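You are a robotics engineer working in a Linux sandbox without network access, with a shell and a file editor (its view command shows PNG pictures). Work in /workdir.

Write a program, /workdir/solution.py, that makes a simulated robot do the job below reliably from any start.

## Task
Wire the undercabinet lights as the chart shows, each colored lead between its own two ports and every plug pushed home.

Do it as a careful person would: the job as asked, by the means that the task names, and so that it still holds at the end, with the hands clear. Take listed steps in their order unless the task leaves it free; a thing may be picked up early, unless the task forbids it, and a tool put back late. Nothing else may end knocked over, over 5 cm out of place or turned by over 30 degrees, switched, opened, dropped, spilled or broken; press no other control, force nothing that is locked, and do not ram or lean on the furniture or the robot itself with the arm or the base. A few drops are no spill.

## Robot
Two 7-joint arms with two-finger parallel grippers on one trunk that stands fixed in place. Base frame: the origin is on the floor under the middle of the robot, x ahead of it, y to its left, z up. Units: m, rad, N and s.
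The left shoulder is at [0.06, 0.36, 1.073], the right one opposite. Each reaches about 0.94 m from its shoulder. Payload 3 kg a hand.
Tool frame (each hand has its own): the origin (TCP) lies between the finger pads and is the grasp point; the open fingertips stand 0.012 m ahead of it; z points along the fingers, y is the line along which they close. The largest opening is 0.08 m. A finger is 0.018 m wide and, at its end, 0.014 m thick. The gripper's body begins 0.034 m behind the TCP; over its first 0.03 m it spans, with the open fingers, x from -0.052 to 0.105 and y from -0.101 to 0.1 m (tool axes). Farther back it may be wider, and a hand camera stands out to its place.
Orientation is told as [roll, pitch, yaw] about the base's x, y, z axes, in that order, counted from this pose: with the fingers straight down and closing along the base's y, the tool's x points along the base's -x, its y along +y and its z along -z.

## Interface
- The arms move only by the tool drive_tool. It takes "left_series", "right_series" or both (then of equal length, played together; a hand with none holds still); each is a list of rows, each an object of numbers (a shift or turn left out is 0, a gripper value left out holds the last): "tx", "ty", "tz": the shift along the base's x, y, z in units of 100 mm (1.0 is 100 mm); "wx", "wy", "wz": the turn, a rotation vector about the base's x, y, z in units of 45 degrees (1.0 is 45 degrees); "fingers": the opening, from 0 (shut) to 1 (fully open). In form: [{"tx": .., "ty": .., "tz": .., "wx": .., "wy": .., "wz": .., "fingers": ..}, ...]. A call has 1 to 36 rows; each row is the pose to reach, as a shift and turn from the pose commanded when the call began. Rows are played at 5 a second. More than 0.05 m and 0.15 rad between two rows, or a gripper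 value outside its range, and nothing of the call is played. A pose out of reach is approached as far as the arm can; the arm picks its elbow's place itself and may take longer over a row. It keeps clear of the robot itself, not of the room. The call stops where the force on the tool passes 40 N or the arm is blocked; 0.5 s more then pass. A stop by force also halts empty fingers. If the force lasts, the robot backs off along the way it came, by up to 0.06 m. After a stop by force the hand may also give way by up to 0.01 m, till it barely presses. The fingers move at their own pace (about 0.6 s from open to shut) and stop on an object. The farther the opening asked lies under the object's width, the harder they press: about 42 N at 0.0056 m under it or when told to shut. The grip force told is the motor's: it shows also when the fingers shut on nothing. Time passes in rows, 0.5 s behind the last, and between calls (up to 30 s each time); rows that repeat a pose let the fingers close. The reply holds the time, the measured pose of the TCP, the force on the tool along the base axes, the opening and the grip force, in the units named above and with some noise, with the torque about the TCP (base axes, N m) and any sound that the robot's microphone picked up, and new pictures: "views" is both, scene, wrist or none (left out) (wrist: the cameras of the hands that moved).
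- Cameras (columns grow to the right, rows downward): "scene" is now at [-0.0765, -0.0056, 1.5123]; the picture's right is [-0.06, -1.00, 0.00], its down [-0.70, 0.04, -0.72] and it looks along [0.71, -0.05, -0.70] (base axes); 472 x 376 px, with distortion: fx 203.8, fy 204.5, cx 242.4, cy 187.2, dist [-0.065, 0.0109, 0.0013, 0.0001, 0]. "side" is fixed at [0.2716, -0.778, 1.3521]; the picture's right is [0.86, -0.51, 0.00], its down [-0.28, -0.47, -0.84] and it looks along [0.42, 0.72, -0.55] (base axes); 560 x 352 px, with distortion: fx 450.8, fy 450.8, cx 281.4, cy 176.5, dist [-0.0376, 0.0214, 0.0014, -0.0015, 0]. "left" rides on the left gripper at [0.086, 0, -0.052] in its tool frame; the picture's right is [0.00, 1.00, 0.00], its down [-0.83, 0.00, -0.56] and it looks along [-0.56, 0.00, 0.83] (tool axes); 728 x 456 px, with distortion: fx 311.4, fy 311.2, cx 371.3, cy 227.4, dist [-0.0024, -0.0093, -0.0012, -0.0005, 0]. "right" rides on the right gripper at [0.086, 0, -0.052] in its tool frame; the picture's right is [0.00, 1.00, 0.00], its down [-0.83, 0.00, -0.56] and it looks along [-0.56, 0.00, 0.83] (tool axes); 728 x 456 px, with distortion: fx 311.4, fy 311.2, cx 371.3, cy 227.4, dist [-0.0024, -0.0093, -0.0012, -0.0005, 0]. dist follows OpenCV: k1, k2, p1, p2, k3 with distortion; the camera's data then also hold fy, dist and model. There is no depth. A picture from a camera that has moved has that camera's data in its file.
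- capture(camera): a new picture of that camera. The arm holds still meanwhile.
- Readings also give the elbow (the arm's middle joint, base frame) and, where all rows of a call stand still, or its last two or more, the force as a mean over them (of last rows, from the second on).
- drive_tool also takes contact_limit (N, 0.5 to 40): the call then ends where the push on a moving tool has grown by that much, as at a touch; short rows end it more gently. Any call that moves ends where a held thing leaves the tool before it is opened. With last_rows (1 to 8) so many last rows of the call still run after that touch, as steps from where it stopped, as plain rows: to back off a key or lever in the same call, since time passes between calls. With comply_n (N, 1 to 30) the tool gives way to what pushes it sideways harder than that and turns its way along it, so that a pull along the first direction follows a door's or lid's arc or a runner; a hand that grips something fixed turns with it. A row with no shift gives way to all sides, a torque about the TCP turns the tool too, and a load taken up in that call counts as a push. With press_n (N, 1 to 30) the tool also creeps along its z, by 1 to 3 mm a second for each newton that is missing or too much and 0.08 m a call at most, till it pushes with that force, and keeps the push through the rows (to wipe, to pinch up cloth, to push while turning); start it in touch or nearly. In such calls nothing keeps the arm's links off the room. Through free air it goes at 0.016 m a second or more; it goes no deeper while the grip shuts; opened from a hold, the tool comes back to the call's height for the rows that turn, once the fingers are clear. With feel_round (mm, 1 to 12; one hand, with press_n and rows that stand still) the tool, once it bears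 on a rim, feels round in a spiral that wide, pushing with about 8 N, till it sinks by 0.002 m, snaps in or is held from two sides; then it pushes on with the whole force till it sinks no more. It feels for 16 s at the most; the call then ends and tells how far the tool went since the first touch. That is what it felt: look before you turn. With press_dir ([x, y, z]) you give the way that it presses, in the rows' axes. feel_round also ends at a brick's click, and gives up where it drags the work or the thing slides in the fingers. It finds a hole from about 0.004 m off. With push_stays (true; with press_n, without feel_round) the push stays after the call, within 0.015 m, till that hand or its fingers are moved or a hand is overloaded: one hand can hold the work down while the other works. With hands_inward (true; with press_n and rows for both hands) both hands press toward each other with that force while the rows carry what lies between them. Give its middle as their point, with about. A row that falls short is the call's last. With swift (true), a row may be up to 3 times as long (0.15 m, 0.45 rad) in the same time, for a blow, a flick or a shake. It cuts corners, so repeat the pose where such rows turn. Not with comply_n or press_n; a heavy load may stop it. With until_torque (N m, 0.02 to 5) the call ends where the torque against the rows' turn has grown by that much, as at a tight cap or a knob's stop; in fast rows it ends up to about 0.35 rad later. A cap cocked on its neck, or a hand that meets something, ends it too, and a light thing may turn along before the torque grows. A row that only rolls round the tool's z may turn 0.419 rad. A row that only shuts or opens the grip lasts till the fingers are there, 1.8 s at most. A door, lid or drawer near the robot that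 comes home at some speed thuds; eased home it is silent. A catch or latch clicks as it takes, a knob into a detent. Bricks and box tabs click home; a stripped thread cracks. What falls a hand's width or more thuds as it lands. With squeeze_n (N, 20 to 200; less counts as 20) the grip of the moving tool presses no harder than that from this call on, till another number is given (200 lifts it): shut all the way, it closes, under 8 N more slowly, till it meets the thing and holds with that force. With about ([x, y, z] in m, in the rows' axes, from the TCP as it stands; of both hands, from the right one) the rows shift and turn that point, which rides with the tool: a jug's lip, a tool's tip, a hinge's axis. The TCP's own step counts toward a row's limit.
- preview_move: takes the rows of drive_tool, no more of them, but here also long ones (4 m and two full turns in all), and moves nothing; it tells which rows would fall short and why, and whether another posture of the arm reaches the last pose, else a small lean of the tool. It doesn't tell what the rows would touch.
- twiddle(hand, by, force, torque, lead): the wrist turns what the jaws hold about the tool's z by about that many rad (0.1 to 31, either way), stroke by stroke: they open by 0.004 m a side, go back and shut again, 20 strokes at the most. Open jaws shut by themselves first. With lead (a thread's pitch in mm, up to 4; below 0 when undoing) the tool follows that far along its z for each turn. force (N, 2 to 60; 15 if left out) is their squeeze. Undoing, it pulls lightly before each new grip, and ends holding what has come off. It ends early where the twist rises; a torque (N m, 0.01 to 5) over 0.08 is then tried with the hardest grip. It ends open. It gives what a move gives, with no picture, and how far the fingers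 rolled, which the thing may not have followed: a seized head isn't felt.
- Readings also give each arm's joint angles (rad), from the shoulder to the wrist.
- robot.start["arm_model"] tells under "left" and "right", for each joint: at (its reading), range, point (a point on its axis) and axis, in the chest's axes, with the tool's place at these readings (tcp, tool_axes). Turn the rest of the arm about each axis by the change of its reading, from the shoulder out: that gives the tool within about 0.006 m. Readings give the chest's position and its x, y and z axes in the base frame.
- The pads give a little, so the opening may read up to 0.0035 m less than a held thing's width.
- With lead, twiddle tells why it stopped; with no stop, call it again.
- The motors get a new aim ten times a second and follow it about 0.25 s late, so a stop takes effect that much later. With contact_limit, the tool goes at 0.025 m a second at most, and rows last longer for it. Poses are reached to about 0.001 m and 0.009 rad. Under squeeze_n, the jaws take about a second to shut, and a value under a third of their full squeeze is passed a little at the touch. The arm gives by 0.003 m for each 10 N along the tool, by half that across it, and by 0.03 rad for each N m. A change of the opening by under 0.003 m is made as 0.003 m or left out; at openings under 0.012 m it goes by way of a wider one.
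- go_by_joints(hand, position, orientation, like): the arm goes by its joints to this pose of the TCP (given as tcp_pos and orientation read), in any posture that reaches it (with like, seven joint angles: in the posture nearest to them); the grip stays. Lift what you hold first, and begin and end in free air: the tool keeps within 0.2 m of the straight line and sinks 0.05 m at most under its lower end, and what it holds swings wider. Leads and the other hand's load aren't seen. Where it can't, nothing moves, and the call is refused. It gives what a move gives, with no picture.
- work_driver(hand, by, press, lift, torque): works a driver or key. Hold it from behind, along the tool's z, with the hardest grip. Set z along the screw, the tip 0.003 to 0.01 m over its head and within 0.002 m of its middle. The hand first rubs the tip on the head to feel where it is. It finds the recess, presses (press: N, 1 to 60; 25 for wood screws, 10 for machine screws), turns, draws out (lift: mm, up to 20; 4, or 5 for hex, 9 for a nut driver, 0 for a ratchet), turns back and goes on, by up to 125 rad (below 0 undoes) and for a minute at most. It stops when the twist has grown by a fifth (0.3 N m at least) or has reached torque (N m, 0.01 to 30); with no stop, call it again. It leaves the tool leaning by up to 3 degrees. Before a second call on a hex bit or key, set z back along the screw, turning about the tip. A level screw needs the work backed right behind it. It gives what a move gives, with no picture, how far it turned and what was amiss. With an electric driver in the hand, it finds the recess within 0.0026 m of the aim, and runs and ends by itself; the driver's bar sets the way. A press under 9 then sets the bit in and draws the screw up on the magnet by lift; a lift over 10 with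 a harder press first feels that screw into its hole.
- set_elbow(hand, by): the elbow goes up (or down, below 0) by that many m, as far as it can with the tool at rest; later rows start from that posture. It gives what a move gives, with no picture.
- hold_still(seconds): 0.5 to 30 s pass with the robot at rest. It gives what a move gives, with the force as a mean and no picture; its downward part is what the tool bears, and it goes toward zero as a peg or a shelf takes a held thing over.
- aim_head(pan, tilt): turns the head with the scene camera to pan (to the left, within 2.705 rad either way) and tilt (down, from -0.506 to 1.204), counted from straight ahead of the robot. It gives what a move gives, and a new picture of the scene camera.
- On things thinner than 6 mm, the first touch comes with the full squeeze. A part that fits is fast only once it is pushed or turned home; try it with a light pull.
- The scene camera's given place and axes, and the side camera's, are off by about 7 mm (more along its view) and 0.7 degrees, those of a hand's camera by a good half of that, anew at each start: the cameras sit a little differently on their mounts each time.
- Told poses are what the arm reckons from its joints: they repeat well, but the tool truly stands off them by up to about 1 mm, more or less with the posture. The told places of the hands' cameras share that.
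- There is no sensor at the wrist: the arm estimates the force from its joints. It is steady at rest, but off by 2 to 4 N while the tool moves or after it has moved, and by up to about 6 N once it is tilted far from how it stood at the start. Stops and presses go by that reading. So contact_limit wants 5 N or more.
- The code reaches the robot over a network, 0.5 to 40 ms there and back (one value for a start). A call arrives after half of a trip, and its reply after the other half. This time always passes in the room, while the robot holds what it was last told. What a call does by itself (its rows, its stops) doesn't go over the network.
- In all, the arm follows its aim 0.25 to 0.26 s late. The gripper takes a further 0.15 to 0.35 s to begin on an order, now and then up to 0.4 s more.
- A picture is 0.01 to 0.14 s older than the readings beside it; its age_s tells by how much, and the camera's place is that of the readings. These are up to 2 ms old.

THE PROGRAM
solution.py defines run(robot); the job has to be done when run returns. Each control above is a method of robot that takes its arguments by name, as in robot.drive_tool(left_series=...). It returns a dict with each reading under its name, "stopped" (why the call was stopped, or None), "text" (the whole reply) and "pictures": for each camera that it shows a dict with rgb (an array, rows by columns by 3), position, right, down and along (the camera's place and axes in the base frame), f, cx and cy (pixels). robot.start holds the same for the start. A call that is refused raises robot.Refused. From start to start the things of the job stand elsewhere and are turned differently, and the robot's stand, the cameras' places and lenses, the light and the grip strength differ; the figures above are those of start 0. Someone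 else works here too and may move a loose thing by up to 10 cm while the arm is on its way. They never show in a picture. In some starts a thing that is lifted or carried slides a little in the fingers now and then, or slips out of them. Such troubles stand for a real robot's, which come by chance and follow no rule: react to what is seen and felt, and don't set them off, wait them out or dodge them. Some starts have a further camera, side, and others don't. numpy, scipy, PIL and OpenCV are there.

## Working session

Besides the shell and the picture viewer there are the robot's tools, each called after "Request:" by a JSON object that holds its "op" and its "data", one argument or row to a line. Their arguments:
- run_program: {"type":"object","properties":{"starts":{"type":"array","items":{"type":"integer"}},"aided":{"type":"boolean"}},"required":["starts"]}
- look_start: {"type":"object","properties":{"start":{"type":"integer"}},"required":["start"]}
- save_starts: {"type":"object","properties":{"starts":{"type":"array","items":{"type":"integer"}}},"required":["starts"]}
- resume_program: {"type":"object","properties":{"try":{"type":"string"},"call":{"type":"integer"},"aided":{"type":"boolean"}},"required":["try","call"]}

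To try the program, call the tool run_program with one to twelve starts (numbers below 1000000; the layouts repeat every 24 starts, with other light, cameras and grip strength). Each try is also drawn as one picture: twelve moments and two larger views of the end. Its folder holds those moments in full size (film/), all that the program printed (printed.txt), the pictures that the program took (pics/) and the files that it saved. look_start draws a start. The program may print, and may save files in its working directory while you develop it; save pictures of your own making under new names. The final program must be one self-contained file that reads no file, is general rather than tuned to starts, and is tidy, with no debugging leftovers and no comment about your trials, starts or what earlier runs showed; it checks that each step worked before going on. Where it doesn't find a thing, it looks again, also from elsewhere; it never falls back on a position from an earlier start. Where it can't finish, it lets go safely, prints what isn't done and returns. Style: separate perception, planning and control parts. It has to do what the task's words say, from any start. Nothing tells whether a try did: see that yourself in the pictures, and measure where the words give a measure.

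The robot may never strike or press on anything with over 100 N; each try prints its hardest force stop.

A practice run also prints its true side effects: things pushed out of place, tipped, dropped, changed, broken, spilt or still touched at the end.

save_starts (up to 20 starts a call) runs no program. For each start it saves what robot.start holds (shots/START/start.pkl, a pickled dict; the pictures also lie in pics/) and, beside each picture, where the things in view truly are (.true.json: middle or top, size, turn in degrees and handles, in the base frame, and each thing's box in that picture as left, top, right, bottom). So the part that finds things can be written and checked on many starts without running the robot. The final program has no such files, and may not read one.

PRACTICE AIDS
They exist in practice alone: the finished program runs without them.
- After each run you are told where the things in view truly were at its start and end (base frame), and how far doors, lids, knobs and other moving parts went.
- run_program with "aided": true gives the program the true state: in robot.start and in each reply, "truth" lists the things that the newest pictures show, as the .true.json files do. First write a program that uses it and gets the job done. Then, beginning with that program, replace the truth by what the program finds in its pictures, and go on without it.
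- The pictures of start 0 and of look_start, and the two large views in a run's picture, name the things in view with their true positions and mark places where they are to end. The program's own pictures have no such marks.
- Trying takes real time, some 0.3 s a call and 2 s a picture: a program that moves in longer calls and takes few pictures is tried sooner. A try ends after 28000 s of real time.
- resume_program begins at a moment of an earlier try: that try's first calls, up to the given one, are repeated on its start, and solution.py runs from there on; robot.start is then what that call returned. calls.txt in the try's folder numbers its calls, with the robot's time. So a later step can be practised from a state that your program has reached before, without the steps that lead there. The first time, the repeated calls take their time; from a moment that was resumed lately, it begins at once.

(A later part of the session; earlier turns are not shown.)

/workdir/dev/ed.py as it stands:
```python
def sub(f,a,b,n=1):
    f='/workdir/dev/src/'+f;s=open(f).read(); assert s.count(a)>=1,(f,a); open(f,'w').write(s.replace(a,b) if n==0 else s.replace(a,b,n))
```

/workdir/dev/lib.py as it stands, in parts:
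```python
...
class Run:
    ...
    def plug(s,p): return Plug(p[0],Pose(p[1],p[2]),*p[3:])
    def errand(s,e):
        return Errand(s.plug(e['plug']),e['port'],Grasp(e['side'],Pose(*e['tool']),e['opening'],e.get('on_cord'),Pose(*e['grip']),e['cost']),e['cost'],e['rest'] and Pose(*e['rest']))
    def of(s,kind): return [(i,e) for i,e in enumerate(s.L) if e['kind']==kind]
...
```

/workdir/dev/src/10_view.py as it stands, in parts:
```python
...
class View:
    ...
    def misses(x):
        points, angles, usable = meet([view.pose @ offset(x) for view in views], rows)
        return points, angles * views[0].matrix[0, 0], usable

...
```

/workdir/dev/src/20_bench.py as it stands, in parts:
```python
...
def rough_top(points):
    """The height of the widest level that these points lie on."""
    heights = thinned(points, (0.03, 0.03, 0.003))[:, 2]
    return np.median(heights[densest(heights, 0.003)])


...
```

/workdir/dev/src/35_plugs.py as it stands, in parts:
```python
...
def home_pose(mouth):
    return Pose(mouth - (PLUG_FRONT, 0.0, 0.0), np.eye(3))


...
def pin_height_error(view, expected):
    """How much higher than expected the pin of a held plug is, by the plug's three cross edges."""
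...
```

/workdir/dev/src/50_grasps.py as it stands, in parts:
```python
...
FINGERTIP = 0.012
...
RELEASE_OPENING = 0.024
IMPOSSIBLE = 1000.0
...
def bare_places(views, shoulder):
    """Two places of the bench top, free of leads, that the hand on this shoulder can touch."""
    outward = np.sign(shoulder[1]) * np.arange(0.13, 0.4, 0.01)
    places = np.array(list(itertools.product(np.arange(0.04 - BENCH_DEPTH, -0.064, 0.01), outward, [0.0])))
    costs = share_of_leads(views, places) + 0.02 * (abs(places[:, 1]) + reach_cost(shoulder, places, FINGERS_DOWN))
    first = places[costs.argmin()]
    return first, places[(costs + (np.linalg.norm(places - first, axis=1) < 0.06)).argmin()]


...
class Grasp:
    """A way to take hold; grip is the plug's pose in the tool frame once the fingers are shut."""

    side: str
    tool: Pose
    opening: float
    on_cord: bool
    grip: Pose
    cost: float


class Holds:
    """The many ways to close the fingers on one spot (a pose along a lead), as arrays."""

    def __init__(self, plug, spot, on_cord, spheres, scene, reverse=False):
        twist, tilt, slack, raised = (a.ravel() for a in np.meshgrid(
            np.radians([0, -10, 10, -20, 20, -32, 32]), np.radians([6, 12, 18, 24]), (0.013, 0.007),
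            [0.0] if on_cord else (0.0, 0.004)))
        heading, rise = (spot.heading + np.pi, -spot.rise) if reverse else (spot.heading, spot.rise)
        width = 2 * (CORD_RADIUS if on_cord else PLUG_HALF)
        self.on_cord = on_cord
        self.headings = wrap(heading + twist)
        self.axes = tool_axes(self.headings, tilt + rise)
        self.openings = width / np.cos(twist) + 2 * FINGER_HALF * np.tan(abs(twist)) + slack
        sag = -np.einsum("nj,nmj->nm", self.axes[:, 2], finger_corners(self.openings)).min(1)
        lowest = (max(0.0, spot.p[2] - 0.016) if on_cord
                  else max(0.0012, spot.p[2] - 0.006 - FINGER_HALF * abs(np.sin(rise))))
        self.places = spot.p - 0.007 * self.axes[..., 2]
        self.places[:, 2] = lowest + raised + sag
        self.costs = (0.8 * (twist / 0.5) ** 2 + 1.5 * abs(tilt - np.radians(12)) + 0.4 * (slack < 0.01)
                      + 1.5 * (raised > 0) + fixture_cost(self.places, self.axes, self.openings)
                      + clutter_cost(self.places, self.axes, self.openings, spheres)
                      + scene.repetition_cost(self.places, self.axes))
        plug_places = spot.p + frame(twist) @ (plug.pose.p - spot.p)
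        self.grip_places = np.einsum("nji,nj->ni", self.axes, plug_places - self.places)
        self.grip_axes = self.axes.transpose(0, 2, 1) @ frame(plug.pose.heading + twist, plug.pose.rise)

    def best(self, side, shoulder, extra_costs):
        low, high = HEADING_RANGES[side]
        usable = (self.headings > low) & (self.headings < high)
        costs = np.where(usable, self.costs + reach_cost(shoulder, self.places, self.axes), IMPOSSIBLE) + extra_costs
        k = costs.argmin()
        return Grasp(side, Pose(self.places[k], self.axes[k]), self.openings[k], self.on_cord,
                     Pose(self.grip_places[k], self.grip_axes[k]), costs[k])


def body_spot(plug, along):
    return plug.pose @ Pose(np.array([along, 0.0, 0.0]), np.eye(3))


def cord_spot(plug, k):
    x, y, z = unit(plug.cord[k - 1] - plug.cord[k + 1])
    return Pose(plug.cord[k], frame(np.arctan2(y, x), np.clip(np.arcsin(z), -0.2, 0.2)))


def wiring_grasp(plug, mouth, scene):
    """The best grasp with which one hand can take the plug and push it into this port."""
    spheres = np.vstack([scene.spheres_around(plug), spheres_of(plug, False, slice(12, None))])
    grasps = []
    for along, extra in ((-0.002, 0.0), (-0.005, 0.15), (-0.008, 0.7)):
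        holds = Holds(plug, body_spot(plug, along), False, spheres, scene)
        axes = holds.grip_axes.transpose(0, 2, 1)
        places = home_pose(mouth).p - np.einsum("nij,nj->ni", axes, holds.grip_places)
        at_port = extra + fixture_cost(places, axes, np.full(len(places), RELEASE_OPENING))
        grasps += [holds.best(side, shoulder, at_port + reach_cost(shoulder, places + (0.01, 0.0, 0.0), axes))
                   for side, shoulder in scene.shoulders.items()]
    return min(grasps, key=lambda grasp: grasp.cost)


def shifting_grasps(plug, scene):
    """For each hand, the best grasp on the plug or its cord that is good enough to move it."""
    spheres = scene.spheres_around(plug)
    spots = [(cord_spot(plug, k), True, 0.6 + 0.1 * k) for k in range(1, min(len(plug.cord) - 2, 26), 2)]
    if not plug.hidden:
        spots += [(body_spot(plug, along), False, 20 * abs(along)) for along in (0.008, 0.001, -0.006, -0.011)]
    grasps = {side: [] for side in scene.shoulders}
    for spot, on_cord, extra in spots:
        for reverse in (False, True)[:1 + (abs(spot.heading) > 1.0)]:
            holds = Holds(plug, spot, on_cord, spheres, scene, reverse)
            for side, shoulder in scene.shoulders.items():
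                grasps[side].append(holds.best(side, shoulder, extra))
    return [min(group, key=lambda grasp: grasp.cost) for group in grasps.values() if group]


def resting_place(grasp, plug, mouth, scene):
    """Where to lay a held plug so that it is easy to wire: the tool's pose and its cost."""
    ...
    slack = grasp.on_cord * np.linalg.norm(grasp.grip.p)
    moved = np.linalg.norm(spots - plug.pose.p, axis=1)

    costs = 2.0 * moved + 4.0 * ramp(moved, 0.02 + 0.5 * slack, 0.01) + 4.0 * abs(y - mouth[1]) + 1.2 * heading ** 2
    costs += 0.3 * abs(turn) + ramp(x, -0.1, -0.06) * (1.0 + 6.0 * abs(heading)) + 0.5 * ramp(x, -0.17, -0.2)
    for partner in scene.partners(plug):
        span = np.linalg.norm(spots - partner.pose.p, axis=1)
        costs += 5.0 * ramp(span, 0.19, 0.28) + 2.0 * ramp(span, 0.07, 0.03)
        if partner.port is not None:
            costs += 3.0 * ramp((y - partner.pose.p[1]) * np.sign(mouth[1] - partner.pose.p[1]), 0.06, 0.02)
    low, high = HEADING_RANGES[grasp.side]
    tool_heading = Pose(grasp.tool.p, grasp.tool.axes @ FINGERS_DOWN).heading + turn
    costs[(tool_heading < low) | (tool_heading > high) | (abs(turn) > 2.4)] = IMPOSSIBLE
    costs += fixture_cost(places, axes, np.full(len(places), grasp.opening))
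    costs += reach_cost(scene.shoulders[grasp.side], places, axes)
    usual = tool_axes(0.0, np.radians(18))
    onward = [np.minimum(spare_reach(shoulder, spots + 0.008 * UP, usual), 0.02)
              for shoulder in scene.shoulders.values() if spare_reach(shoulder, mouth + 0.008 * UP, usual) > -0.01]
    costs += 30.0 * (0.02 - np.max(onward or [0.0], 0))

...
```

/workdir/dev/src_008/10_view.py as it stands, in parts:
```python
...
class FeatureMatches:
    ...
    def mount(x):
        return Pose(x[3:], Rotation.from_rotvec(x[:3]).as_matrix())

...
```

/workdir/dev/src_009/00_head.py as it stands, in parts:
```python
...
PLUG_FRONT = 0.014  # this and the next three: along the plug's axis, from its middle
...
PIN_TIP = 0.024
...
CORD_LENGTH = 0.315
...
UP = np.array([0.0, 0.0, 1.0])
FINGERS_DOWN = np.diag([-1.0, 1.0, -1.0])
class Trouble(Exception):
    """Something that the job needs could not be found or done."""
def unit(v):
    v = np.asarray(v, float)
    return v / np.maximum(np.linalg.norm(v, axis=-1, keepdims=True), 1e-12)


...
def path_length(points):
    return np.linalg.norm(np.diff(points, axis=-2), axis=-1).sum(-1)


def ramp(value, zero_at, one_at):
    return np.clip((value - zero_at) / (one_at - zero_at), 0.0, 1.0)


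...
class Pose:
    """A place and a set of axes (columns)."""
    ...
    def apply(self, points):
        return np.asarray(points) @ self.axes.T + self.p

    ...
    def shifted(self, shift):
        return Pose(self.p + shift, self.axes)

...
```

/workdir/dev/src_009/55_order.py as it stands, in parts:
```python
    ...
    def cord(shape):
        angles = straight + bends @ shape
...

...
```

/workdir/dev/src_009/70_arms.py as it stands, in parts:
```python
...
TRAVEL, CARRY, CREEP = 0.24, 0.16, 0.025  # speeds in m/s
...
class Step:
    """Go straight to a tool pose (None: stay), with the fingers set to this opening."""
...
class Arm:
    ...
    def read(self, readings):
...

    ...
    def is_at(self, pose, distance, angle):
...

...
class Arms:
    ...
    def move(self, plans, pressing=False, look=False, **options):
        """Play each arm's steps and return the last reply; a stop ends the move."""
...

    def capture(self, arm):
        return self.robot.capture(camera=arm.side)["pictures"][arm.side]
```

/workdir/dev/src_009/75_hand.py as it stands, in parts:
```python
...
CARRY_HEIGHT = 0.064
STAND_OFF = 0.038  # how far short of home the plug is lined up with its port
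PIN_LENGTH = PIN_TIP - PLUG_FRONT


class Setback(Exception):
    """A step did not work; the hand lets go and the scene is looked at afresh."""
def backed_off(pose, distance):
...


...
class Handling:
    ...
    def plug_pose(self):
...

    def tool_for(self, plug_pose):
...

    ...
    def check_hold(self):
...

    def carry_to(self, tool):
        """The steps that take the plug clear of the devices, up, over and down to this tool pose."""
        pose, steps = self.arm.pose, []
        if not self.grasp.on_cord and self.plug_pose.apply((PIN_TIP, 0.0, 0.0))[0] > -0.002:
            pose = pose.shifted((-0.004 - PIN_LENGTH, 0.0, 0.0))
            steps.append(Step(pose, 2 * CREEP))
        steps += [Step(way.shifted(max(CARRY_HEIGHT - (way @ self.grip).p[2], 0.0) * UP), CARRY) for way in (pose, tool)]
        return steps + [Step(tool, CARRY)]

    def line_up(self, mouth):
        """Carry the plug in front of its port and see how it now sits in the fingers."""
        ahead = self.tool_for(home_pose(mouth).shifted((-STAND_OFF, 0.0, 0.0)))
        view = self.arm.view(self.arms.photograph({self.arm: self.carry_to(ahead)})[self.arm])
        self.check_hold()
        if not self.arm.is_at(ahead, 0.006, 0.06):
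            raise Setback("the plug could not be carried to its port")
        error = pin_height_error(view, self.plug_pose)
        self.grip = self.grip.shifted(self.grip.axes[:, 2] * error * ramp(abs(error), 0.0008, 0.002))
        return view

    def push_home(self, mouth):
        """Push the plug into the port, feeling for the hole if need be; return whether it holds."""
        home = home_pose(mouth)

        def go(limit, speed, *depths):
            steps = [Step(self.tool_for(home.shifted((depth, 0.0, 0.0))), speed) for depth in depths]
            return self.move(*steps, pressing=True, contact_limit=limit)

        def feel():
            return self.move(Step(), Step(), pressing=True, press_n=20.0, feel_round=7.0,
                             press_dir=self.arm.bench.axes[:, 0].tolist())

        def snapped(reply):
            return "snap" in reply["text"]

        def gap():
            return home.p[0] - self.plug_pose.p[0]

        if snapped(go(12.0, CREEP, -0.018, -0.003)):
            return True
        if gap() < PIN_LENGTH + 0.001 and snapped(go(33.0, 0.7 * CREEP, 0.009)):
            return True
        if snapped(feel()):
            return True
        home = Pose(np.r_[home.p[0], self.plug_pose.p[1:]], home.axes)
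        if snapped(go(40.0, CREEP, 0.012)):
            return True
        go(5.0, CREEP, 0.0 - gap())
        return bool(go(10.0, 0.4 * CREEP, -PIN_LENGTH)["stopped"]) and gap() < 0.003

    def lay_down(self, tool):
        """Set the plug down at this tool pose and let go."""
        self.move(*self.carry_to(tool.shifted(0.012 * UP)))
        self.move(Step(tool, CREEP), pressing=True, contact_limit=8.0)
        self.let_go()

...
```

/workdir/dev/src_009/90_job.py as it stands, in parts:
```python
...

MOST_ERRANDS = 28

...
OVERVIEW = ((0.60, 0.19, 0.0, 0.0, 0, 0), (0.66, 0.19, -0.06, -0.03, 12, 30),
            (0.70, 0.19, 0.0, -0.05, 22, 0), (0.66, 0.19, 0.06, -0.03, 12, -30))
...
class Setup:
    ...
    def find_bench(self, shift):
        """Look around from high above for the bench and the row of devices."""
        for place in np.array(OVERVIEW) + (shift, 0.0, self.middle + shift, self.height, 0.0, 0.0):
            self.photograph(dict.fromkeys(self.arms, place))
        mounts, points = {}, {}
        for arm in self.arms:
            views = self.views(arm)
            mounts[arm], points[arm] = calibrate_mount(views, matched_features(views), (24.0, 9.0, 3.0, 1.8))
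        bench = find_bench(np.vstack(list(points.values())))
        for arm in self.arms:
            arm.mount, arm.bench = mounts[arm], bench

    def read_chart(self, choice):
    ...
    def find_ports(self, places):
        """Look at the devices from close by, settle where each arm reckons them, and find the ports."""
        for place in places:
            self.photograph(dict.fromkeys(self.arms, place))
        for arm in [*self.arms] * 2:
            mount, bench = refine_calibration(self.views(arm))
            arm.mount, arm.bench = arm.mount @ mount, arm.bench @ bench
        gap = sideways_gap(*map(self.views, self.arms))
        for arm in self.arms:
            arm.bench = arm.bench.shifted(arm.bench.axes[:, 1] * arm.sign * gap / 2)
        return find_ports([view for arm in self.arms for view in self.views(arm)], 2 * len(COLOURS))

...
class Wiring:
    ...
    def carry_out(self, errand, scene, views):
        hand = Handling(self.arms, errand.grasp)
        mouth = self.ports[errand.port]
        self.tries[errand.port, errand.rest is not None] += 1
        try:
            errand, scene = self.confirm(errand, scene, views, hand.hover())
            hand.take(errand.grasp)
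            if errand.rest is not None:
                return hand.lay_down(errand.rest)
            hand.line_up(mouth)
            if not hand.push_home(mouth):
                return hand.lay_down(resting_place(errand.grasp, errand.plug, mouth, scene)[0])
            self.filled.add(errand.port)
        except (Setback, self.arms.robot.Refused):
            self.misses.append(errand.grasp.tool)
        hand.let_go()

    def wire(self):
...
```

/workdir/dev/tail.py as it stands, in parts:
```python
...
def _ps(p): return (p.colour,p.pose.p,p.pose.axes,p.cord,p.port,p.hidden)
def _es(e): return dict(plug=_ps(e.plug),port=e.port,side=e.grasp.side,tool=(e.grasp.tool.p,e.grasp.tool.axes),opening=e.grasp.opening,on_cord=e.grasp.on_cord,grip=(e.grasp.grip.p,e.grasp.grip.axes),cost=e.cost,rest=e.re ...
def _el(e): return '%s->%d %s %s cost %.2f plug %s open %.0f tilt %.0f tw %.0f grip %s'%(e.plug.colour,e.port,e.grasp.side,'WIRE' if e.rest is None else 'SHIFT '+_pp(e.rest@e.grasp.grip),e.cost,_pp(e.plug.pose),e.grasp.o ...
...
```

View /workdir/v/a.png

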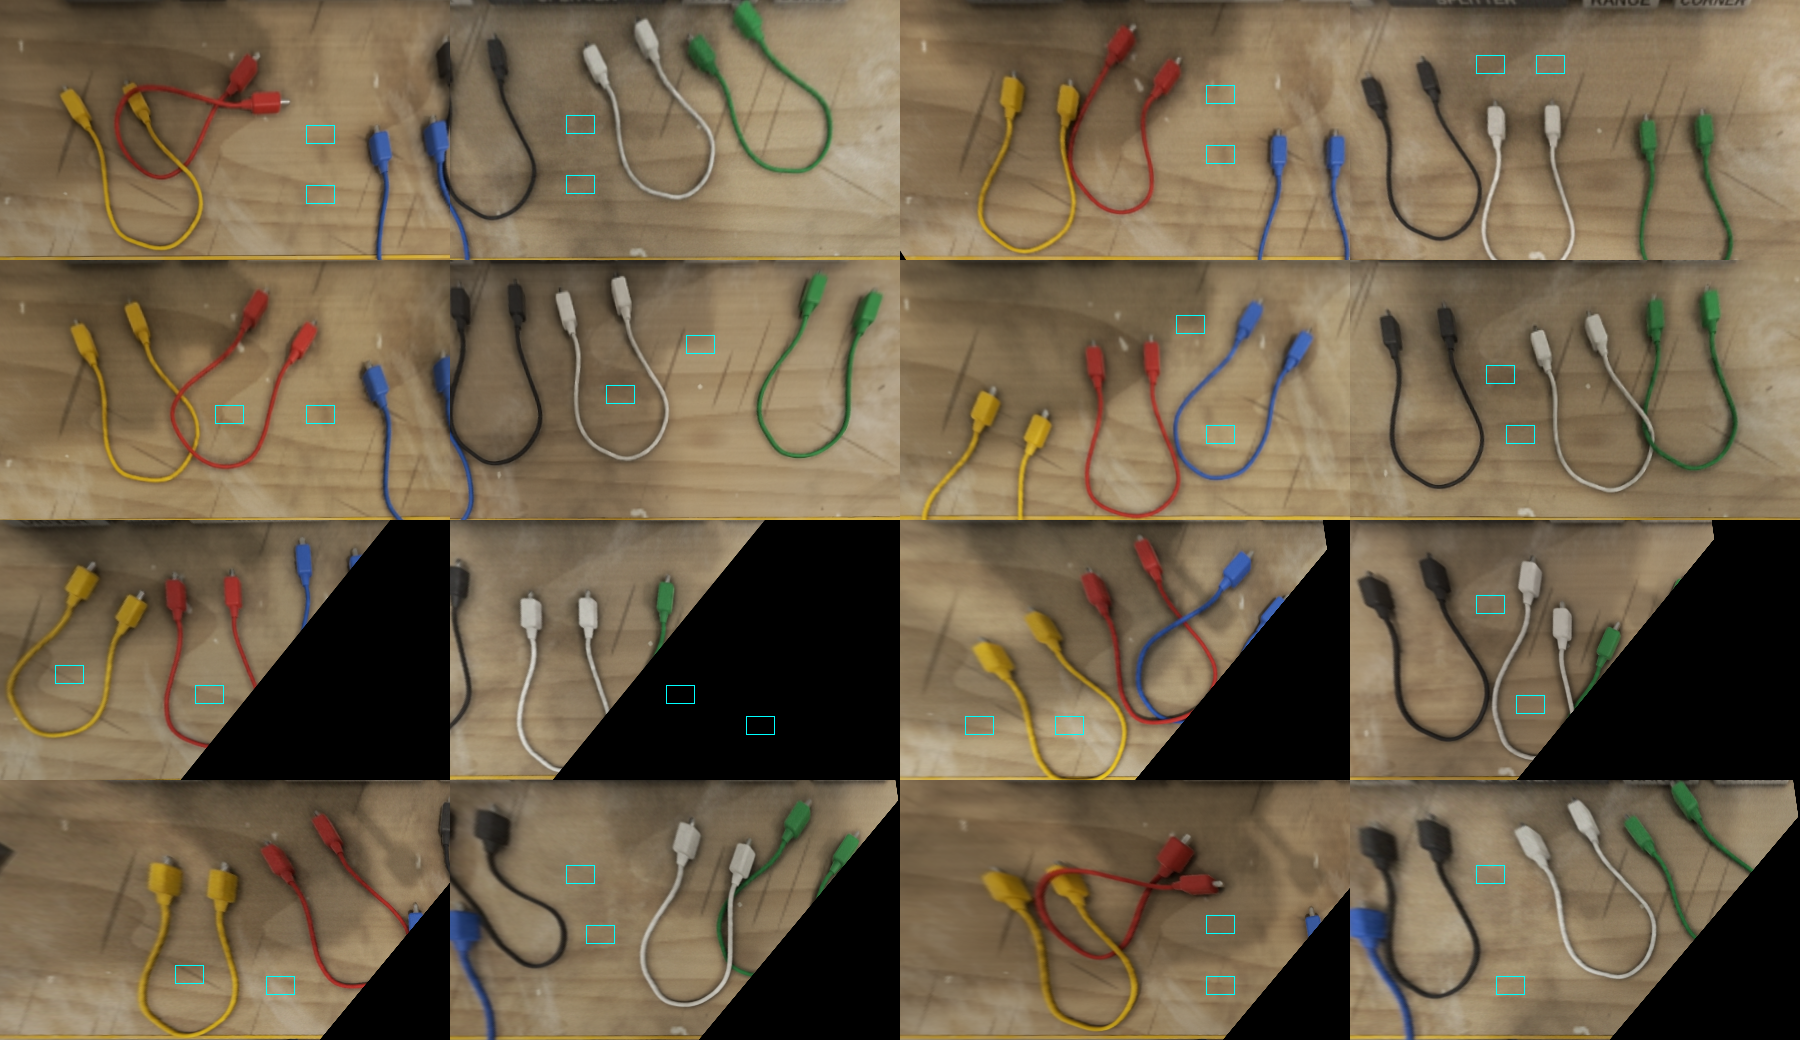

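```bash
cd /workdir/dev; cat pushes.py; python3 pushes.py 009_start13 009_start3 009_start5 008_start1 008_start4 008_start12 2>&1 | cut -c1-200 | head -80
```

```text
import sys,re
for d in sys.argv[1:]:
    print('==',d);cur=[]
    for l in open(d+'/log.txt'):
        if 'confirm' in l: cur=[l.split()[3]+' '+l.split()[4][0]]
        m=re.search(r"\{'contact_limit': (1[1-9]|[23]\d)\.0\} \(\[(.*?)\], \[(.*?)\]",l) or re.search(r"\{'(press_n)'.*?\} \(\[(.*?)\], \[(.*?)\]",l)
        if m:
            cur.append('%s x=%s F=%s%s%s'%(m[1],m[2].split(',')[0],m[3].replace('.0','').replace(' ',''),' STOP' if 'stopped' in l else '',' SNAP' if re.search('heard.*snap',l) else '')+(' {'+l[l.index('hand):')+6:][:int(sys.argv[0] and 150)].strip()+'}' if m[1]=='press_n' and 'hand):' in l else ''))
        if 'PUSH' in l: print(' | '.join(cur),'=>',l.strip()[5:])
== 009_start13
Traceback (most recent call last):
  File "/workdir/dev/pushes.py", line 4, in <module>
    for l in open(d+'/log.txt'):
             ~~~~^^^^^^^^^^^^^^
FileNotFoundError: [Errno 2] No such file or directory: '009_start13/log.txt'
```

```bash
cd /workdir/dev; cat > t25.py <<'EOF'
from lib import *
# lateral / vertical offset of the seated plug (by the arm) from the perceived port, per arm
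for name in sys.argv[1:]:
    R=Run(name);o={'left':[],'right':[]}
    for i,e in enumerate(R.L):
        if e['kind']=='confirm': port=e['errand']['port']
        if e['kind']=='line': line=e
        if e['kind']=='push' and e['ok']:
            p=(Pose(*e['tool'])@Pose(*line['grip'])).p-home_pose(R.ports[port]).p
            o[line['side']].append('%d:%.1f'%(port,p[1]*1000))
    print(name,o)
EOF
python3 t25.py 009_start13 009_start3 009_start5; python3 pushes.py ../runs/009_start{13,5} | cut -c1-170
```

```text
009_start13 {'left': ['2:0.8', '3:1.0', '1:1.5', '0:1.6'], 'right': ['8:-0.4', '5:-1.2', '6:-0.8', '11:-0.0', '10:0.2', '7:-0.3', '9:0.2', '4:-1.1']}
009_start3 {'left': ['3:2.2', '1:2.4', '0:2.1', '2:2.4'], 'right': ['5:0.4', '10:0.7', '6:0.8', '9:0.7', '8:1.0', '11:0.3', '7:0.9', '4:0.7']}
009_start5 {'left': ['0:-1.2', '2:-0.8', '1:-0.9', '5:-1.6', '3:-1.3', '4:-1.2', '6:-1.6'], 'right': ['9:-0.3', '8:-0.2', '11:1.0', '7:-0.6', '9:-0.2', '10:0.8']}
== ../runs/009_start13
green->8 r | 12 x=0.7728 F=-8,-0,3 | 33 x=0.7775 F=-33,-2,9 SNAP => ok [-15.2, -143.9, 34.8] h0 r-1
blue->5 r | 12 x=0.7759 F=1,-1,-1 STOP | 33 x=0.7835 F=-0,-3,1 STOP SNAP => ok [-14.1, 21.8, 34.8] h-0 r-0
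black->6 r | 12 x=0.7769 F=-9,-2,1 | 33 x=0.7824 F=-30,-4,7 SNAP => ok [-14.2, -53.8, 34.6] h-0 r-0
red->2 l | 12 x=0.7806 F=-2,2,-4 | 33 x=0.7881 F=-21,7,2 SNAP => ok [-10.1, 191.3, 32.7] h-0 r-1
yellow->3 l | 12 x=0.7683 F=-5,4,2 STOP | press_n x=0.7741 F=-3,2,0 STOP {it sank and bears again, or is held from two sides; the commanded pose is now the measured one} 
yellow->1 l | 12 x=0.7777 F=-1,1,-1 STOP | 33 x=0.7829 F=-7,3,2 STOP SNAP => ok [-16.5, 256.5, 34.0] h0 r-1
green->11 r | 12 x=0.7709 F=-0,1,0 STOP | 33 x=0.7762 F=2,-0,-0 STOP SNAP => ok [-16.7, -356.0, 34.7] h0 r-0
white->10 r | 12 x=0.7713 F=-1,0,1 STOP | 33 x=0.7733 F=-1,1,-0 STOP | press_n x=0.7732 F=-10,-0,2 => FAILED [-18.0, -264.3, 32.2] h-0 r0
white->10 r | 12 x=0.7709 F=3,1,-0 STOP | 33 x=0.7759 F=-4,0,3 STOP SNAP => ok [-16.3, -264.3, 34.0] h-0 r-1
blue->7 r | 12 x=0.7739 F=-9,-1,3 | 33 x=0.7785 F=-36,-3,9 SNAP => ok [-15.1, -98.8, 34.7] h-0 r-1
white->9 r | 12 x=0.7771 F=1,0,-1 STOP | 33 x=0.782 F=-5,0,3 STOP SNAP => ok [-15.1, -188.8, 35.1] h0 r-0
black->4 r | 12 x=0.7742 F=-6,-3,1 | 33 x=0.7792 F=-31,-8,7 SNAP => ok [-13.7, 99.9, 34.5] h0 r-1
red->0 l | 12 x=0.7672 F=-3,2,0 STOP | press_n x=0.7773 F=-4,2,-0 STOP SNAP {it sank and bears again, or is held from two sides; the commanded pose is now the measured on
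== ../runs/009_start5
red->0 l | 12 x=0.7755 F=-10,-3,2 | 33 x=0.7816 F=-32,-4,9 SNAP => ok [-13.9, 331.8, 34.7] h0 r-0
red->2 l | 12 x=0.776 F=-6,-3,0 | 33 x=0.7809 F=-29,-2,6 SNAP => ok [-14.8, 197.2, 35.0] h0 r-1
yellow->1 l | 12 x=0.7748 F=-9,-2,2 | 33 x=0.7806 F=-30,-2,8 SNAP => ok [-14.5, 262.1, 34.9] h0 r-1
white->9 r | 12 x=0.7771 F=-1,0,1 STOP | 33 x=0.7819 F=-6,-1,2 STOP SNAP => ok [-15.4, -180.8, 35.2] h-0 r-0
green->8 r | 12 x=0.7766 F=-1,1,-0 STOP | 33 x=0.7815 F=-6,-1,4 STOP SNAP => ok [-16.1, -135.7, 35.0] h0 r-1
blue->5 l | 12 x=0.7705 F=1,-3,1 STOP | 33 x=0.7758 F=-3,-2,-0 STOP SNAP => ok [-16.0, 29.4, 34.8] h-0 r-0
yellow->3 l | 12 x=0.7757 F=-1,-1,0 STOP | 33 x=0.7801 F=-4,-3,0 STOP SNAP => ok [-15.7, 152.2, 34.6] h-0 r-0
black->4 l | 12 x=0.7763 F=-7,-2,2 | 33 x=0.7816 F=-31,1,8 SNAP => ok [-14.5, 107.3, 34.4] h-0 r-0
green->11 r | 12 x=0.7729 F=-2,2,-1 STOP | 33 x=0.7781 F=-6,2,-0 STOP SNAP => ok [-15.2, -347.5, 34.7] h0 r-0
black->6 l | 12 x=0.773 F=-5,-3,2 | 33 x=0.778 F=-29,4,7 SNAP => ok [-14.0, -46.1, 34.5] h-0 r-0
blue->7 r | 12 x=0.7696 F=-2,-2,3 STOP | 33 x=0.7769 F=-7,-2,4 STOP | press_n x=0.7773 F=-2,-1,1 STOP SNAP {it sank and bears again, or is held from two sides; the comman
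white->9 r | 12 x=0.7694 F=-4,1,1 STOP | press_n x=0.7791 F=-1,1,0 STOP SNAP {it sank and bears again, or is held from two sides; the commanded pose is now the measured o
white->10 r | 12 x=0.7753 F=-5,1,4 STOP | 33 x=0.7792 F=-6,0,4 STOP SNAP => ok [-18.6, -256.2, 36.0] h-0 r-1
```

```bash
cd /workdir/dev; python3 - <<'EOF'
from ed import sub
sub('90_job.py','''        bench = find_bench(np.vstack(list(points.values())))
        for arm in self.arms:
            arm.mount, arm.bench = mounts[arm], bench
''','''        cloud = np.vstack(list(points.values()))
        bench = find_bench(cloud, rough_top(cloud))
        for arm in self.arms:
            arm.mount, arm.bench = mounts[arm], bench
        views = [view for arm in self.arms for view in self.views(arm)[-len(OVERVIEW):]]
        touches = [bare_places(views, arm.shoulder) for arm in self.arms]
        tops = [touch_bench(self.arms, dict(zip(self.arms, places))) for places in zip(*touches)]
        for arm in self.arms:
            arm.bench = arm.bench.shifted(min(top[arm] for top in tops) * UP)
''')
sub('90_job.py','''        """Look around from high above for the bench and the row of devices."""''','''        """Look around from high above for the bench and the row of devices, then feel for the top."""''')
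sub('90_job.py','''            arm.bench = arm.bench.shifted(arm.bench.axes[:, 1] * arm.sign * gap / 2)
''','''            arm.mount = arm.mount.shifted((-arm.sign * gap / 2, 0.0, 0.0))
''')
sub('70_arms.py','''    def capture(self, arm):
        return self.robot.capture(camera=arm.side)["pictures"][arm.side]

''','''    def capture(self, arm):
        return self.robot.capture(camera=arm.side)["pictures"][arm.side]


def touch_bench(arms, places):
    """Touch the bench top lightly at a place for each arm, and return how high each found it."""

    def fingertips_at(arm, height, speed):
        return [Step(Pose(places[arm] + (height + FINGERTIP) * UP, FINGERS_DOWN), speed, 0.0)]

    tops = {}
    for height in (0.07, 0.024):
        arms.move({arm: fingertips_at(arm, height, TRAVEL) for arm in arms})
    for arm in arms:
        if not arms.move({arm: fingertips_at(arm, -0.016, 0.5 * CREEP)}, contact_limit=7.0)["stopped"]:
            arms.move({each: fingertips_at(each, 0.1, CARRY) for each in arms})
            raise Trouble("the bench top is not where it seemed to be")
        tops[arm] = arm.pose.p[2] - FINGERTIP
        arms.move({arm: fingertips_at(arm, 0.07, CARRY)})
    return tops

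''')
# grasp tail
sub('50_grasps.py','''    """A way to take hold; grip is the plug's pose in the tool frame once the fingers are shut."""

    side: str
    tool: Pose
    opening: float
    on_cord: bool
    grip: Pose
    cost: float
''','''    """A way to take hold.

    grip is the plug's pose in the tool frame once the fingers are shut, and tail the
    length of cord between the fingers and the plug.
    """

    side: str
    tool: Pose
    opening: float
    tail: float
    grip: Pose
    cost: float

    @property
    def on_cord(self):
        return self.tail > 0.0
''')
sub('50_grasps.py','''    def __init__(self, plug, spot, on_cord, spheres, scene, reverse=False):
''','''    def __init__(self, plug, spot, tail, spheres, scene, reverse=False):
        self.tail, on_cord = tail, tail > 0.0
''')
sub('50_grasps.py','''        self.on_cord = on_cord
''','')
sub('50_grasps.py','self.openings[k], self.on_cord,','self.openings[k], self.tail,')
sub('50_grasps.py','body_spot(plug, along), False, spheres, scene)','body_spot(plug, along), 0.0, spheres, scene)')
sub('50_grasps.py','''    spots = [(cord_spot(plug, k), True, 0.6 + 0.1 * k) for k in range(1, min(len(plug.cord) - 2, 26), 2)]
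    if not plug.hidden:
        spots += [(body_spot(plug, along), False, 20''','''    spots = [(cord_spot(plug, k), path_length(plug.cord[:k + 1]), 0.6 + 0.1 * k)
             for k in range(1, min(len(plug.cord) - 2, 26), 2)]
    if not plug.hidden:
        spots += [(body_spot(plug, along), 0.0, 20''')
sub('50_grasps.py','for spot, on_cord, extra in spots','for spot, tail, extra in spots')
sub('50_grasps.py','Holds(plug, spot, on_cord, spheres, scene, reverse)','Holds(plug, spot, tail, spheres, scene, reverse)')
sub('50_grasps.py','''        if partner.port is not None:
            costs += 3.0''','''        if partner.port is not None:
            stretch = np.linalg.norm(places - partner.cord[0], axis=1) / (CORD_LENGTH - grasp.tail)
            costs += 8.0 * ramp(stretch, 0.7, 0.88) + IMPOSSIBLE * (stretch > 0.88)
            costs += 3.0''')
# guarded carries
s=open('src/75_hand.py').read()
a=s.index('    def carry_to');b=s.index('    def push_home')
s=s[:a]+'''    def carry_to(self, tool):
        """Take the plug clear of the devices, up, over and down; return whether the lead allowed it."""
        pose, steps = self.arm.pose, []
        if not self.grasp.on_cord and self.plug_pose.apply((PIN_TIP, 0.0, 0.0))[0] > -0.002:
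            pose = pose.shifted((-0.004 - PIN_LENGTH, 0.0, 0.0))
            steps.append(Step(pose, CARRY))
        steps += [Step(way.shifted(max(CARRY_HEIGHT - (way @ self.grip).p[2], 0.0) * UP), CARRY) for way in (pose, tool)]
        return not self.move(*steps, Step(tool, CARRY), contact_limit=TAUT)["stopped"]

    def line_up(self, mouth):
        """Carry the plug in front of its port and see how it now sits in the fingers."""
        ahead = self.tool_for(home_pose(mouth).shifted((-STAND_OFF, 0.0, 0.0)))
        arrived = self.carry_to(ahead) and self.arm.is_at(ahead, 0.006, 0.06)
        self.check_hold()
        if not arrived:
            self.set_down(self.grasp.tool)
            raise Setback("the plug could not be carried to its port")
        view = self.arm.view(self.arms.capture(self.arm))
        error = pin_height_error(view, self.plug_pose)
        self.grip = self.grip.shifted(self.grip.axes[:, 2] * error * ramp(abs(error), 0.0008, 0.002))
        return view

'''+s[b:]
a=s.index('    def lay_down')
s=s[:a]+'''    def set_down(self, tool):
        """Set the plug down at this tool pose or, if its lead is caught, short of it."""
        if not self.carry_to(tool.shifted(0.012 * UP)):
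            self.give_way()
            tool = self.arm.pose.shifted((tool.p[2] - self.arm.pose.p[2]) * UP)
        self.move(Step(tool, CREEP), pressing=True, contact_limit=8.0)

    def give_way(self):
        """Follow the pull of a taut cord a little way, but not toward the devices if they are near."""
        pose = self.arm.pose
        shift = 0.025 * unit(self.arm.force @ self.arm.bench.axes * (1.0, 1.0, 0.0))
        shift[0] = min(shift[0], max(-0.07 - pose.p[0], 0.0))
        self.move(Step(pose.shifted(shift), CARRY), contact_limit=TAUT)

    def let_go(self, warily):
        """Ease off any push, open the fingers a little and draw the hand up, freeing it from cords."""
        self.move(Step(self.arm.pose, CARRY), Step(opening=max(self.arm.opening, RELEASE_OPENING)), pressing=True)
        for opening in (None, 0.05, 0.0, 0.03):
            up = backed_off(self.arm.pose, max(0.12 - self.arm.pose.p[2], 0.0))
            if not self.move(Step(up, CARRY, opening), **({"contact_limit": TAUT} if warily else {}))["stopped"]:
                return
            warily = True
            self.give_way()


'''
s=s.replace('''PIN_LENGTH = PIN_TIP - PLUG_FRONT
''','''PIN_LENGTH = PIN_TIP - PLUG_FRONT
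TAUT = 14.0  # the pull in N at which a carried lead counts as caught
''')
open('src/75_hand.py','w').write(s)
sub('90_job.py','''            if errand.rest is not None:
                return hand.lay_down(errand.rest)
            hand.line_up(mouth)
            if not hand.push_home(mouth):
                return hand.lay_down(resting_place(errand.grasp, errand.plug, mouth, scene)[0])
            self.filled.add(errand.port)
        except (Setback, self.arms.robot.Refused):
            self.misses.append(errand.grasp.tool)
        hand.let_go()
''','''            if errand.rest is not None:
                hand.set_down(errand.rest)
            elif hand.plug_in(mouth):
                self.filled.add(errand.port)
            else:
                hand.set_down(resting_place(errand.grasp, errand.plug, mouth, scene)[0])
        except (Setback, self.arms.robot.Refused):
            self.misses.append(errand.grasp.tool)
        hand.let_go(warily=errand.port not in self.filled)
''')
sub('75_hand.py','''    def set_down(self, tool):''','''    def plug_in(self, mouth):
        self.line_up(mouth)
        return self.push_home(mouth)

    def set_down(self, tool):''')
EOF
sed -i "s/on_cord=e.grasp.on_cord/tail=e.grasp.tail/" tail.py; sed -i "s/e.get('on_cord')/e.get('tail',0.01*bool(e.get('on_cord')))/" lib.py; cat src/75_hand.py | sed -n 60,170p
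```

```text
        self.move(*steps)
        self.move(Step(grasp.tool, CREEP), pressing=True, contact_limit=10.0)
        if not self.arm.is_at(grasp.tool, 0.005, 0.04):
            raise Setback("something kept the fingers from coming down")
        self.move(Step(opening=0.0), pressing=True)
        if not grasp.on_cord:
            x, _, z = self.arm.pose.inverse().apply((grasp.tool @ grasp.grip).p)
            self.grip = Pose(np.array([x, 0.0, z]), grasp.grip.axes)
        self.check_hold()

    def check_hold(self):
        low, high = (0.0008, 0.0145) if self.grasp.on_cord else (2 * PLUG_HALF - 0.0035, 2 * PLUG_HALF + 0.001)
        if not low < self.arm.opening < high:
            raise Setback("the fingers do not hold the plug")

    def carry_to(self, tool):
        """Take the plug clear of the devices, up, over and down; return whether the lead allowed it."""
        pose, steps = self.arm.pose, []
        if not self.grasp.on_cord and self.plug_pose.apply((PIN_TIP, 0.0, 0.0))[0] > -0.002:
            pose = pose.shifted((-0.004 - PIN_LENGTH, 0.0, 0.0))
            steps.append(Step(pose, CARRY))
        steps += [Step(way.shifted(max(CARRY_HEIGHT - (way @ self.grip).p[2], 0.0) * UP), CARRY) for way in (pose, tool)]
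        return not self.move(*steps, Step(tool, CARRY), contact_limit=TAUT)["stopped"]

    def line_up(self, mouth):
        """Carry the plug in front of its port and see how it now sits in the fingers."""
        ahead = self.tool_for(home_pose(mouth).shifted((-STAND_OFF, 0.0, 0.0)))
        arrived = self.carry_to(ahead) and self.arm.is_at(ahead, 0.006, 0.06)
        self.check_hold()
        if not arrived:
            self.set_down(self.grasp.tool)
            raise Setback("the plug could not be carried to its port")
        view = self.arm.view(self.arms.capture(self.arm))
        error = pin_height_error(view, self.plug_pose)
        self.grip = self.grip.shifted(self.grip.axes[:, 2] * error * ramp(abs(error), 0.0008, 0.002))
        return view

    def push_home(self, mouth):
        """Push the plug into the port, feeling for the hole if need be; return whether it holds."""
        home = home_pose(mouth)

        def go(limit, speed, *depths):
            steps = [Step(self.tool_for(home.shifted((depth, 0.0, 0.0))), speed) for depth in depths]
            return self.move(*steps, pressing=True, contact_limit=limit)

        def feel():
            return self.move(Step(), Step(), pressing=True, press_n=20.0, feel_round=7.0,
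                             press_dir=self.arm.bench.axes[:, 0].tolist())

        def snapped(reply):
            return "snap" in reply["text"]

        def gap():
            return home.p[0] - self.plug_pose.p[0]

        if snapped(go(12.0, CREEP, -0.018, -0.003)):
            return True
        if gap() < PIN_LENGTH + 0.001 and snapped(go(33.0, 0.7 * CREEP, 0.009)):
            return True
        if snapped(feel()):
            return True
        home = Pose(np.r_[home.p[0], self.plug_pose.p[1:]], home.axes)
        if snapped(go(40.0, CREEP, 0.012)):
            return True
        go(5.0, CREEP, 0.0 - gap())
        return bool(go(10.0, 0.4 * CREEP, -PIN_LENGTH)["stopped"]) and gap() < 0.003

    def plug_in(self, mouth):
        self.line_up(mouth)
        return self.push_home(mouth)

    def set_down(self, tool):
        """Set the plug down at this tool pose or, if its lead is caught, short of it."""
        if not self.carry_to(tool.shifted(0.012 * UP)):
            self.give_way()
            tool = self.arm.pose.shifted((tool.p[2] - self.arm.pose.p[2]) * UP)
        self.move(Step(tool, CREEP), pressing=True, contact_limit=8.0)

    def give_way(self):
        """Follow the pull of a taut cord a little way, but not toward the devices if they are near."""
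        pose = self.arm.pose
        shift = 0.025 * unit(self.arm.force @ self.arm.bench.axes * (1.0, 1.0, 0.0))
        shift[0] = min(shift[0], max(-0.07 - pose.p[0], 0.0))
        self.move(Step(pose.shifted(shift), CARRY), contact_limit=TAUT)

    def let_go(self, warily):
        """Ease off any push, open the fingers a little and draw the hand up, freeing it from cords."""
        self.move(Step(self.arm.pose, CARRY), Step(opening=max(self.arm.opening, RELEASE_OPENING)), pressing=True)
        for opening in (None, 0.05, 0.0, 0.03):
            up = backed_off(self.arm.pose, max(0.12 - self.arm.pose.p[2], 0.0))
            if not self.move(Step(up, CARRY, opening), **({"contact_limit": TAUT} if warily else {}))["stopped"]:
                return
            warily = True
            self.give_way()
```

```bash
cd /workdir/dev; python3 - <<'EOF'
from ed import sub
sub('75_hand.py','''            self.give_way()
            tool = self''','''            self.check_hold()
            self.give_way()
            tool = self''')
sub('50_grasps.py','np.arange(0.13, 0.4, 0.01)','np.arange(0.14, 0.4, 0.01)')
sub('90_job.py','MOST_ERRANDS = 28','MOST_ERRANDS = 40')
EOF
echo "MOST_ERRANDS=2" > short.py; ./build.sh x dev/short.py
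```

```text
1687 solution.py
```

Request:
{"op": "run_program", "data": {
  "starts": [2,3],
  "aided": true
}}

```text
start 2: the program ran to its end; ended at 93 s after 47 calls; force stops 0; side effects: none; picture: runs/010_start2/film.png
truly, at the start (base frame, m): yellow lead middle [0.606, 0.381, 0.743]; yellow plug middle [0.703, 0.395, 0.747], turned -98.0 degrees; yellow plug middle [0.695, 0.339, 0.747], turned -98.0 degrees; red lead middle [0.65, 0.297, 0.743]; red plug middle [0.753, 0.286, 0.747], turned -126.0 degrees; red plug middle [0.721, 0.241, 0.747], turned -126.0 degrees; blue lead middle [0.55, 0.104, 0.742]; blue plug middle [0.646, 0.131, 0.747], turned -91.0 degrees; blue plug middle [0.645, 0.075, 0.747], turned -91.0 degrees; black lead middle [0.624, -0.024, 0.743]; black plug middle [0.707, 0.03, 0.747], turned -73.0 degrees; black plug middle [0.723, -0.024, 0.747], turned -73.0 degrees; white lead middle [0.585, -0.122, 0.743]; white plug middle [0.679, -0.091, 0.747], turned -89.0 degrees; white plug middle [0.681, -0.147, 0.747], turned -89.0 degrees; green lead middle [0.575, -0.28, 0.743]
truly, at the end (base frame, m): yellow lead middle [0.606, 0.381, 0.743]; yellow plug middle [0.703, 0.395, 0.747], turned -98.0 degrees; yellow plug middle [0.695, 0.339, 0.747], turned -98.0 degrees; red lead middle [0.65, 0.297, 0.743]; red plug middle [0.753, 0.286, 0.747], turned -126.0 degrees; red plug middle [0.721, 0.241, 0.747], turned -126.0 degrees; blue lead middle [0.55, 0.104, 0.742]; blue plug middle [0.646, 0.131, 0.747], turned -91.0 degrees; blue plug middle [0.645, 0.075, 0.747], turned -91.0 degrees; black lead middle [0.624, -0.024, 0.743]; black plug middle [0.707, 0.03, 0.747], turned -73.0 degrees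; black plug middle [0.723, -0.024, 0.747], turned -73.0 degrees; white lead middle [0.66, -0.201, 0.751]; white plug middle [0.689, -0.097, 0.747], turned -41.0 degrees; white plug middle [0.786, -0.214, 0.775], turned -90.0 degrees; green lead middle [0.661, -0.319, 0.751]
Not done: red in port 1 from the left, yellow in port 2 from the left, red in port 3 from the left, yellow in port 4 from the left, black in port 5 from the left, blue in port 6 from the left, black in port 7 from the left, blue in port 8 from the left, green in port 9 from the left, white in port 10 from the left.

start 3: the program ran to its end; ended at 101 s after 49 calls; force stops 1, the hardest at 43 N; side effects: none; picture: runs/010_start3/film.png
truly, at the start (base frame, m): yellow lead middle [0.637, 0.163, 0.743]; yellow plug middle [0.716, 0.222, 0.747], turned -69.0 degrees; yellow plug middle [0.736, 0.17, 0.747], turned -69.0 degrees; red lead middle [0.651, 0.084, 0.744]; red plug middle [0.747, 0.055, 0.747], turned -123.0 degrees; red plug middle [0.715, 0.009, 0.747], turned -123.0 degrees; blue lead middle [0.584, -0.116, 0.743]; blue plug middle [0.673, -0.062, 0.747], turned -70.0 degrees; blue plug middle [0.682, -0.13, 0.747], turned -82.0 degrees; black lead middle [0.659, -0.186, 0.743]; black plug middle [0.753, -0.155, 0.747], turned -90.0 degrees; black plug middle [0.755, -0.211, 0.747], turned -88.0 degrees; white lead middle [0.662, -0.311, 0.743]; white plug middle [0.747, -0.26, 0.747], turned -75.0 degrees; white plug middle [0.761, -0.314, 0.747], turned -75.0 degrees; green lead middle [0.663, -0.5, 0.743]
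truly, at the end (base frame, m): yellow lead middle [0.637, 0.163, 0.743]; yellow plug middle [0.716, 0.222, 0.747], turned -69.0 degrees; yellow plug middle [0.736, 0.17, 0.747], turned -69.0 degrees; red lead middle [0.651, 0.084, 0.744]; red plug middle [0.747, 0.055, 0.747], turned -123.0 degrees; red plug middle [0.715, 0.009, 0.747], turned -123.0 degrees; blue lead middle [0.664, -0.105, 0.751]; blue plug middle [0.786, -0.128, 0.775], turned -90.0 degrees; blue plug middle [0.711, -0.145, 0.747], turned -100.0 degrees; black lead middle [0.676, -0.189, 0.75]; black plug middle [0.753, -0.155, 0.747], turned -89.0 degrees; black plug middle [0.786, -0.204, 0.775], turned -90.0 degrees; white lead middle [0.662, -0.311, 0.743]; white plug middle [0.747, -0.26, 0.747], turned -75.0 degrees; white plug middle [0.761, -0.314, 0.747], turned -75.0 degrees; green lead middle [0.663, -0.5, 0.743]
Not done: red in port 1 from the left, yellow in port 2 from the left, red in port 3 from the left, yellow in port 4 from the left, black in port 5 from the left, blue in port 8 from the left, green in port 9 from the left, white in port 10 from the left, white in port 11 from the left, green in port 12 from the left.
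```

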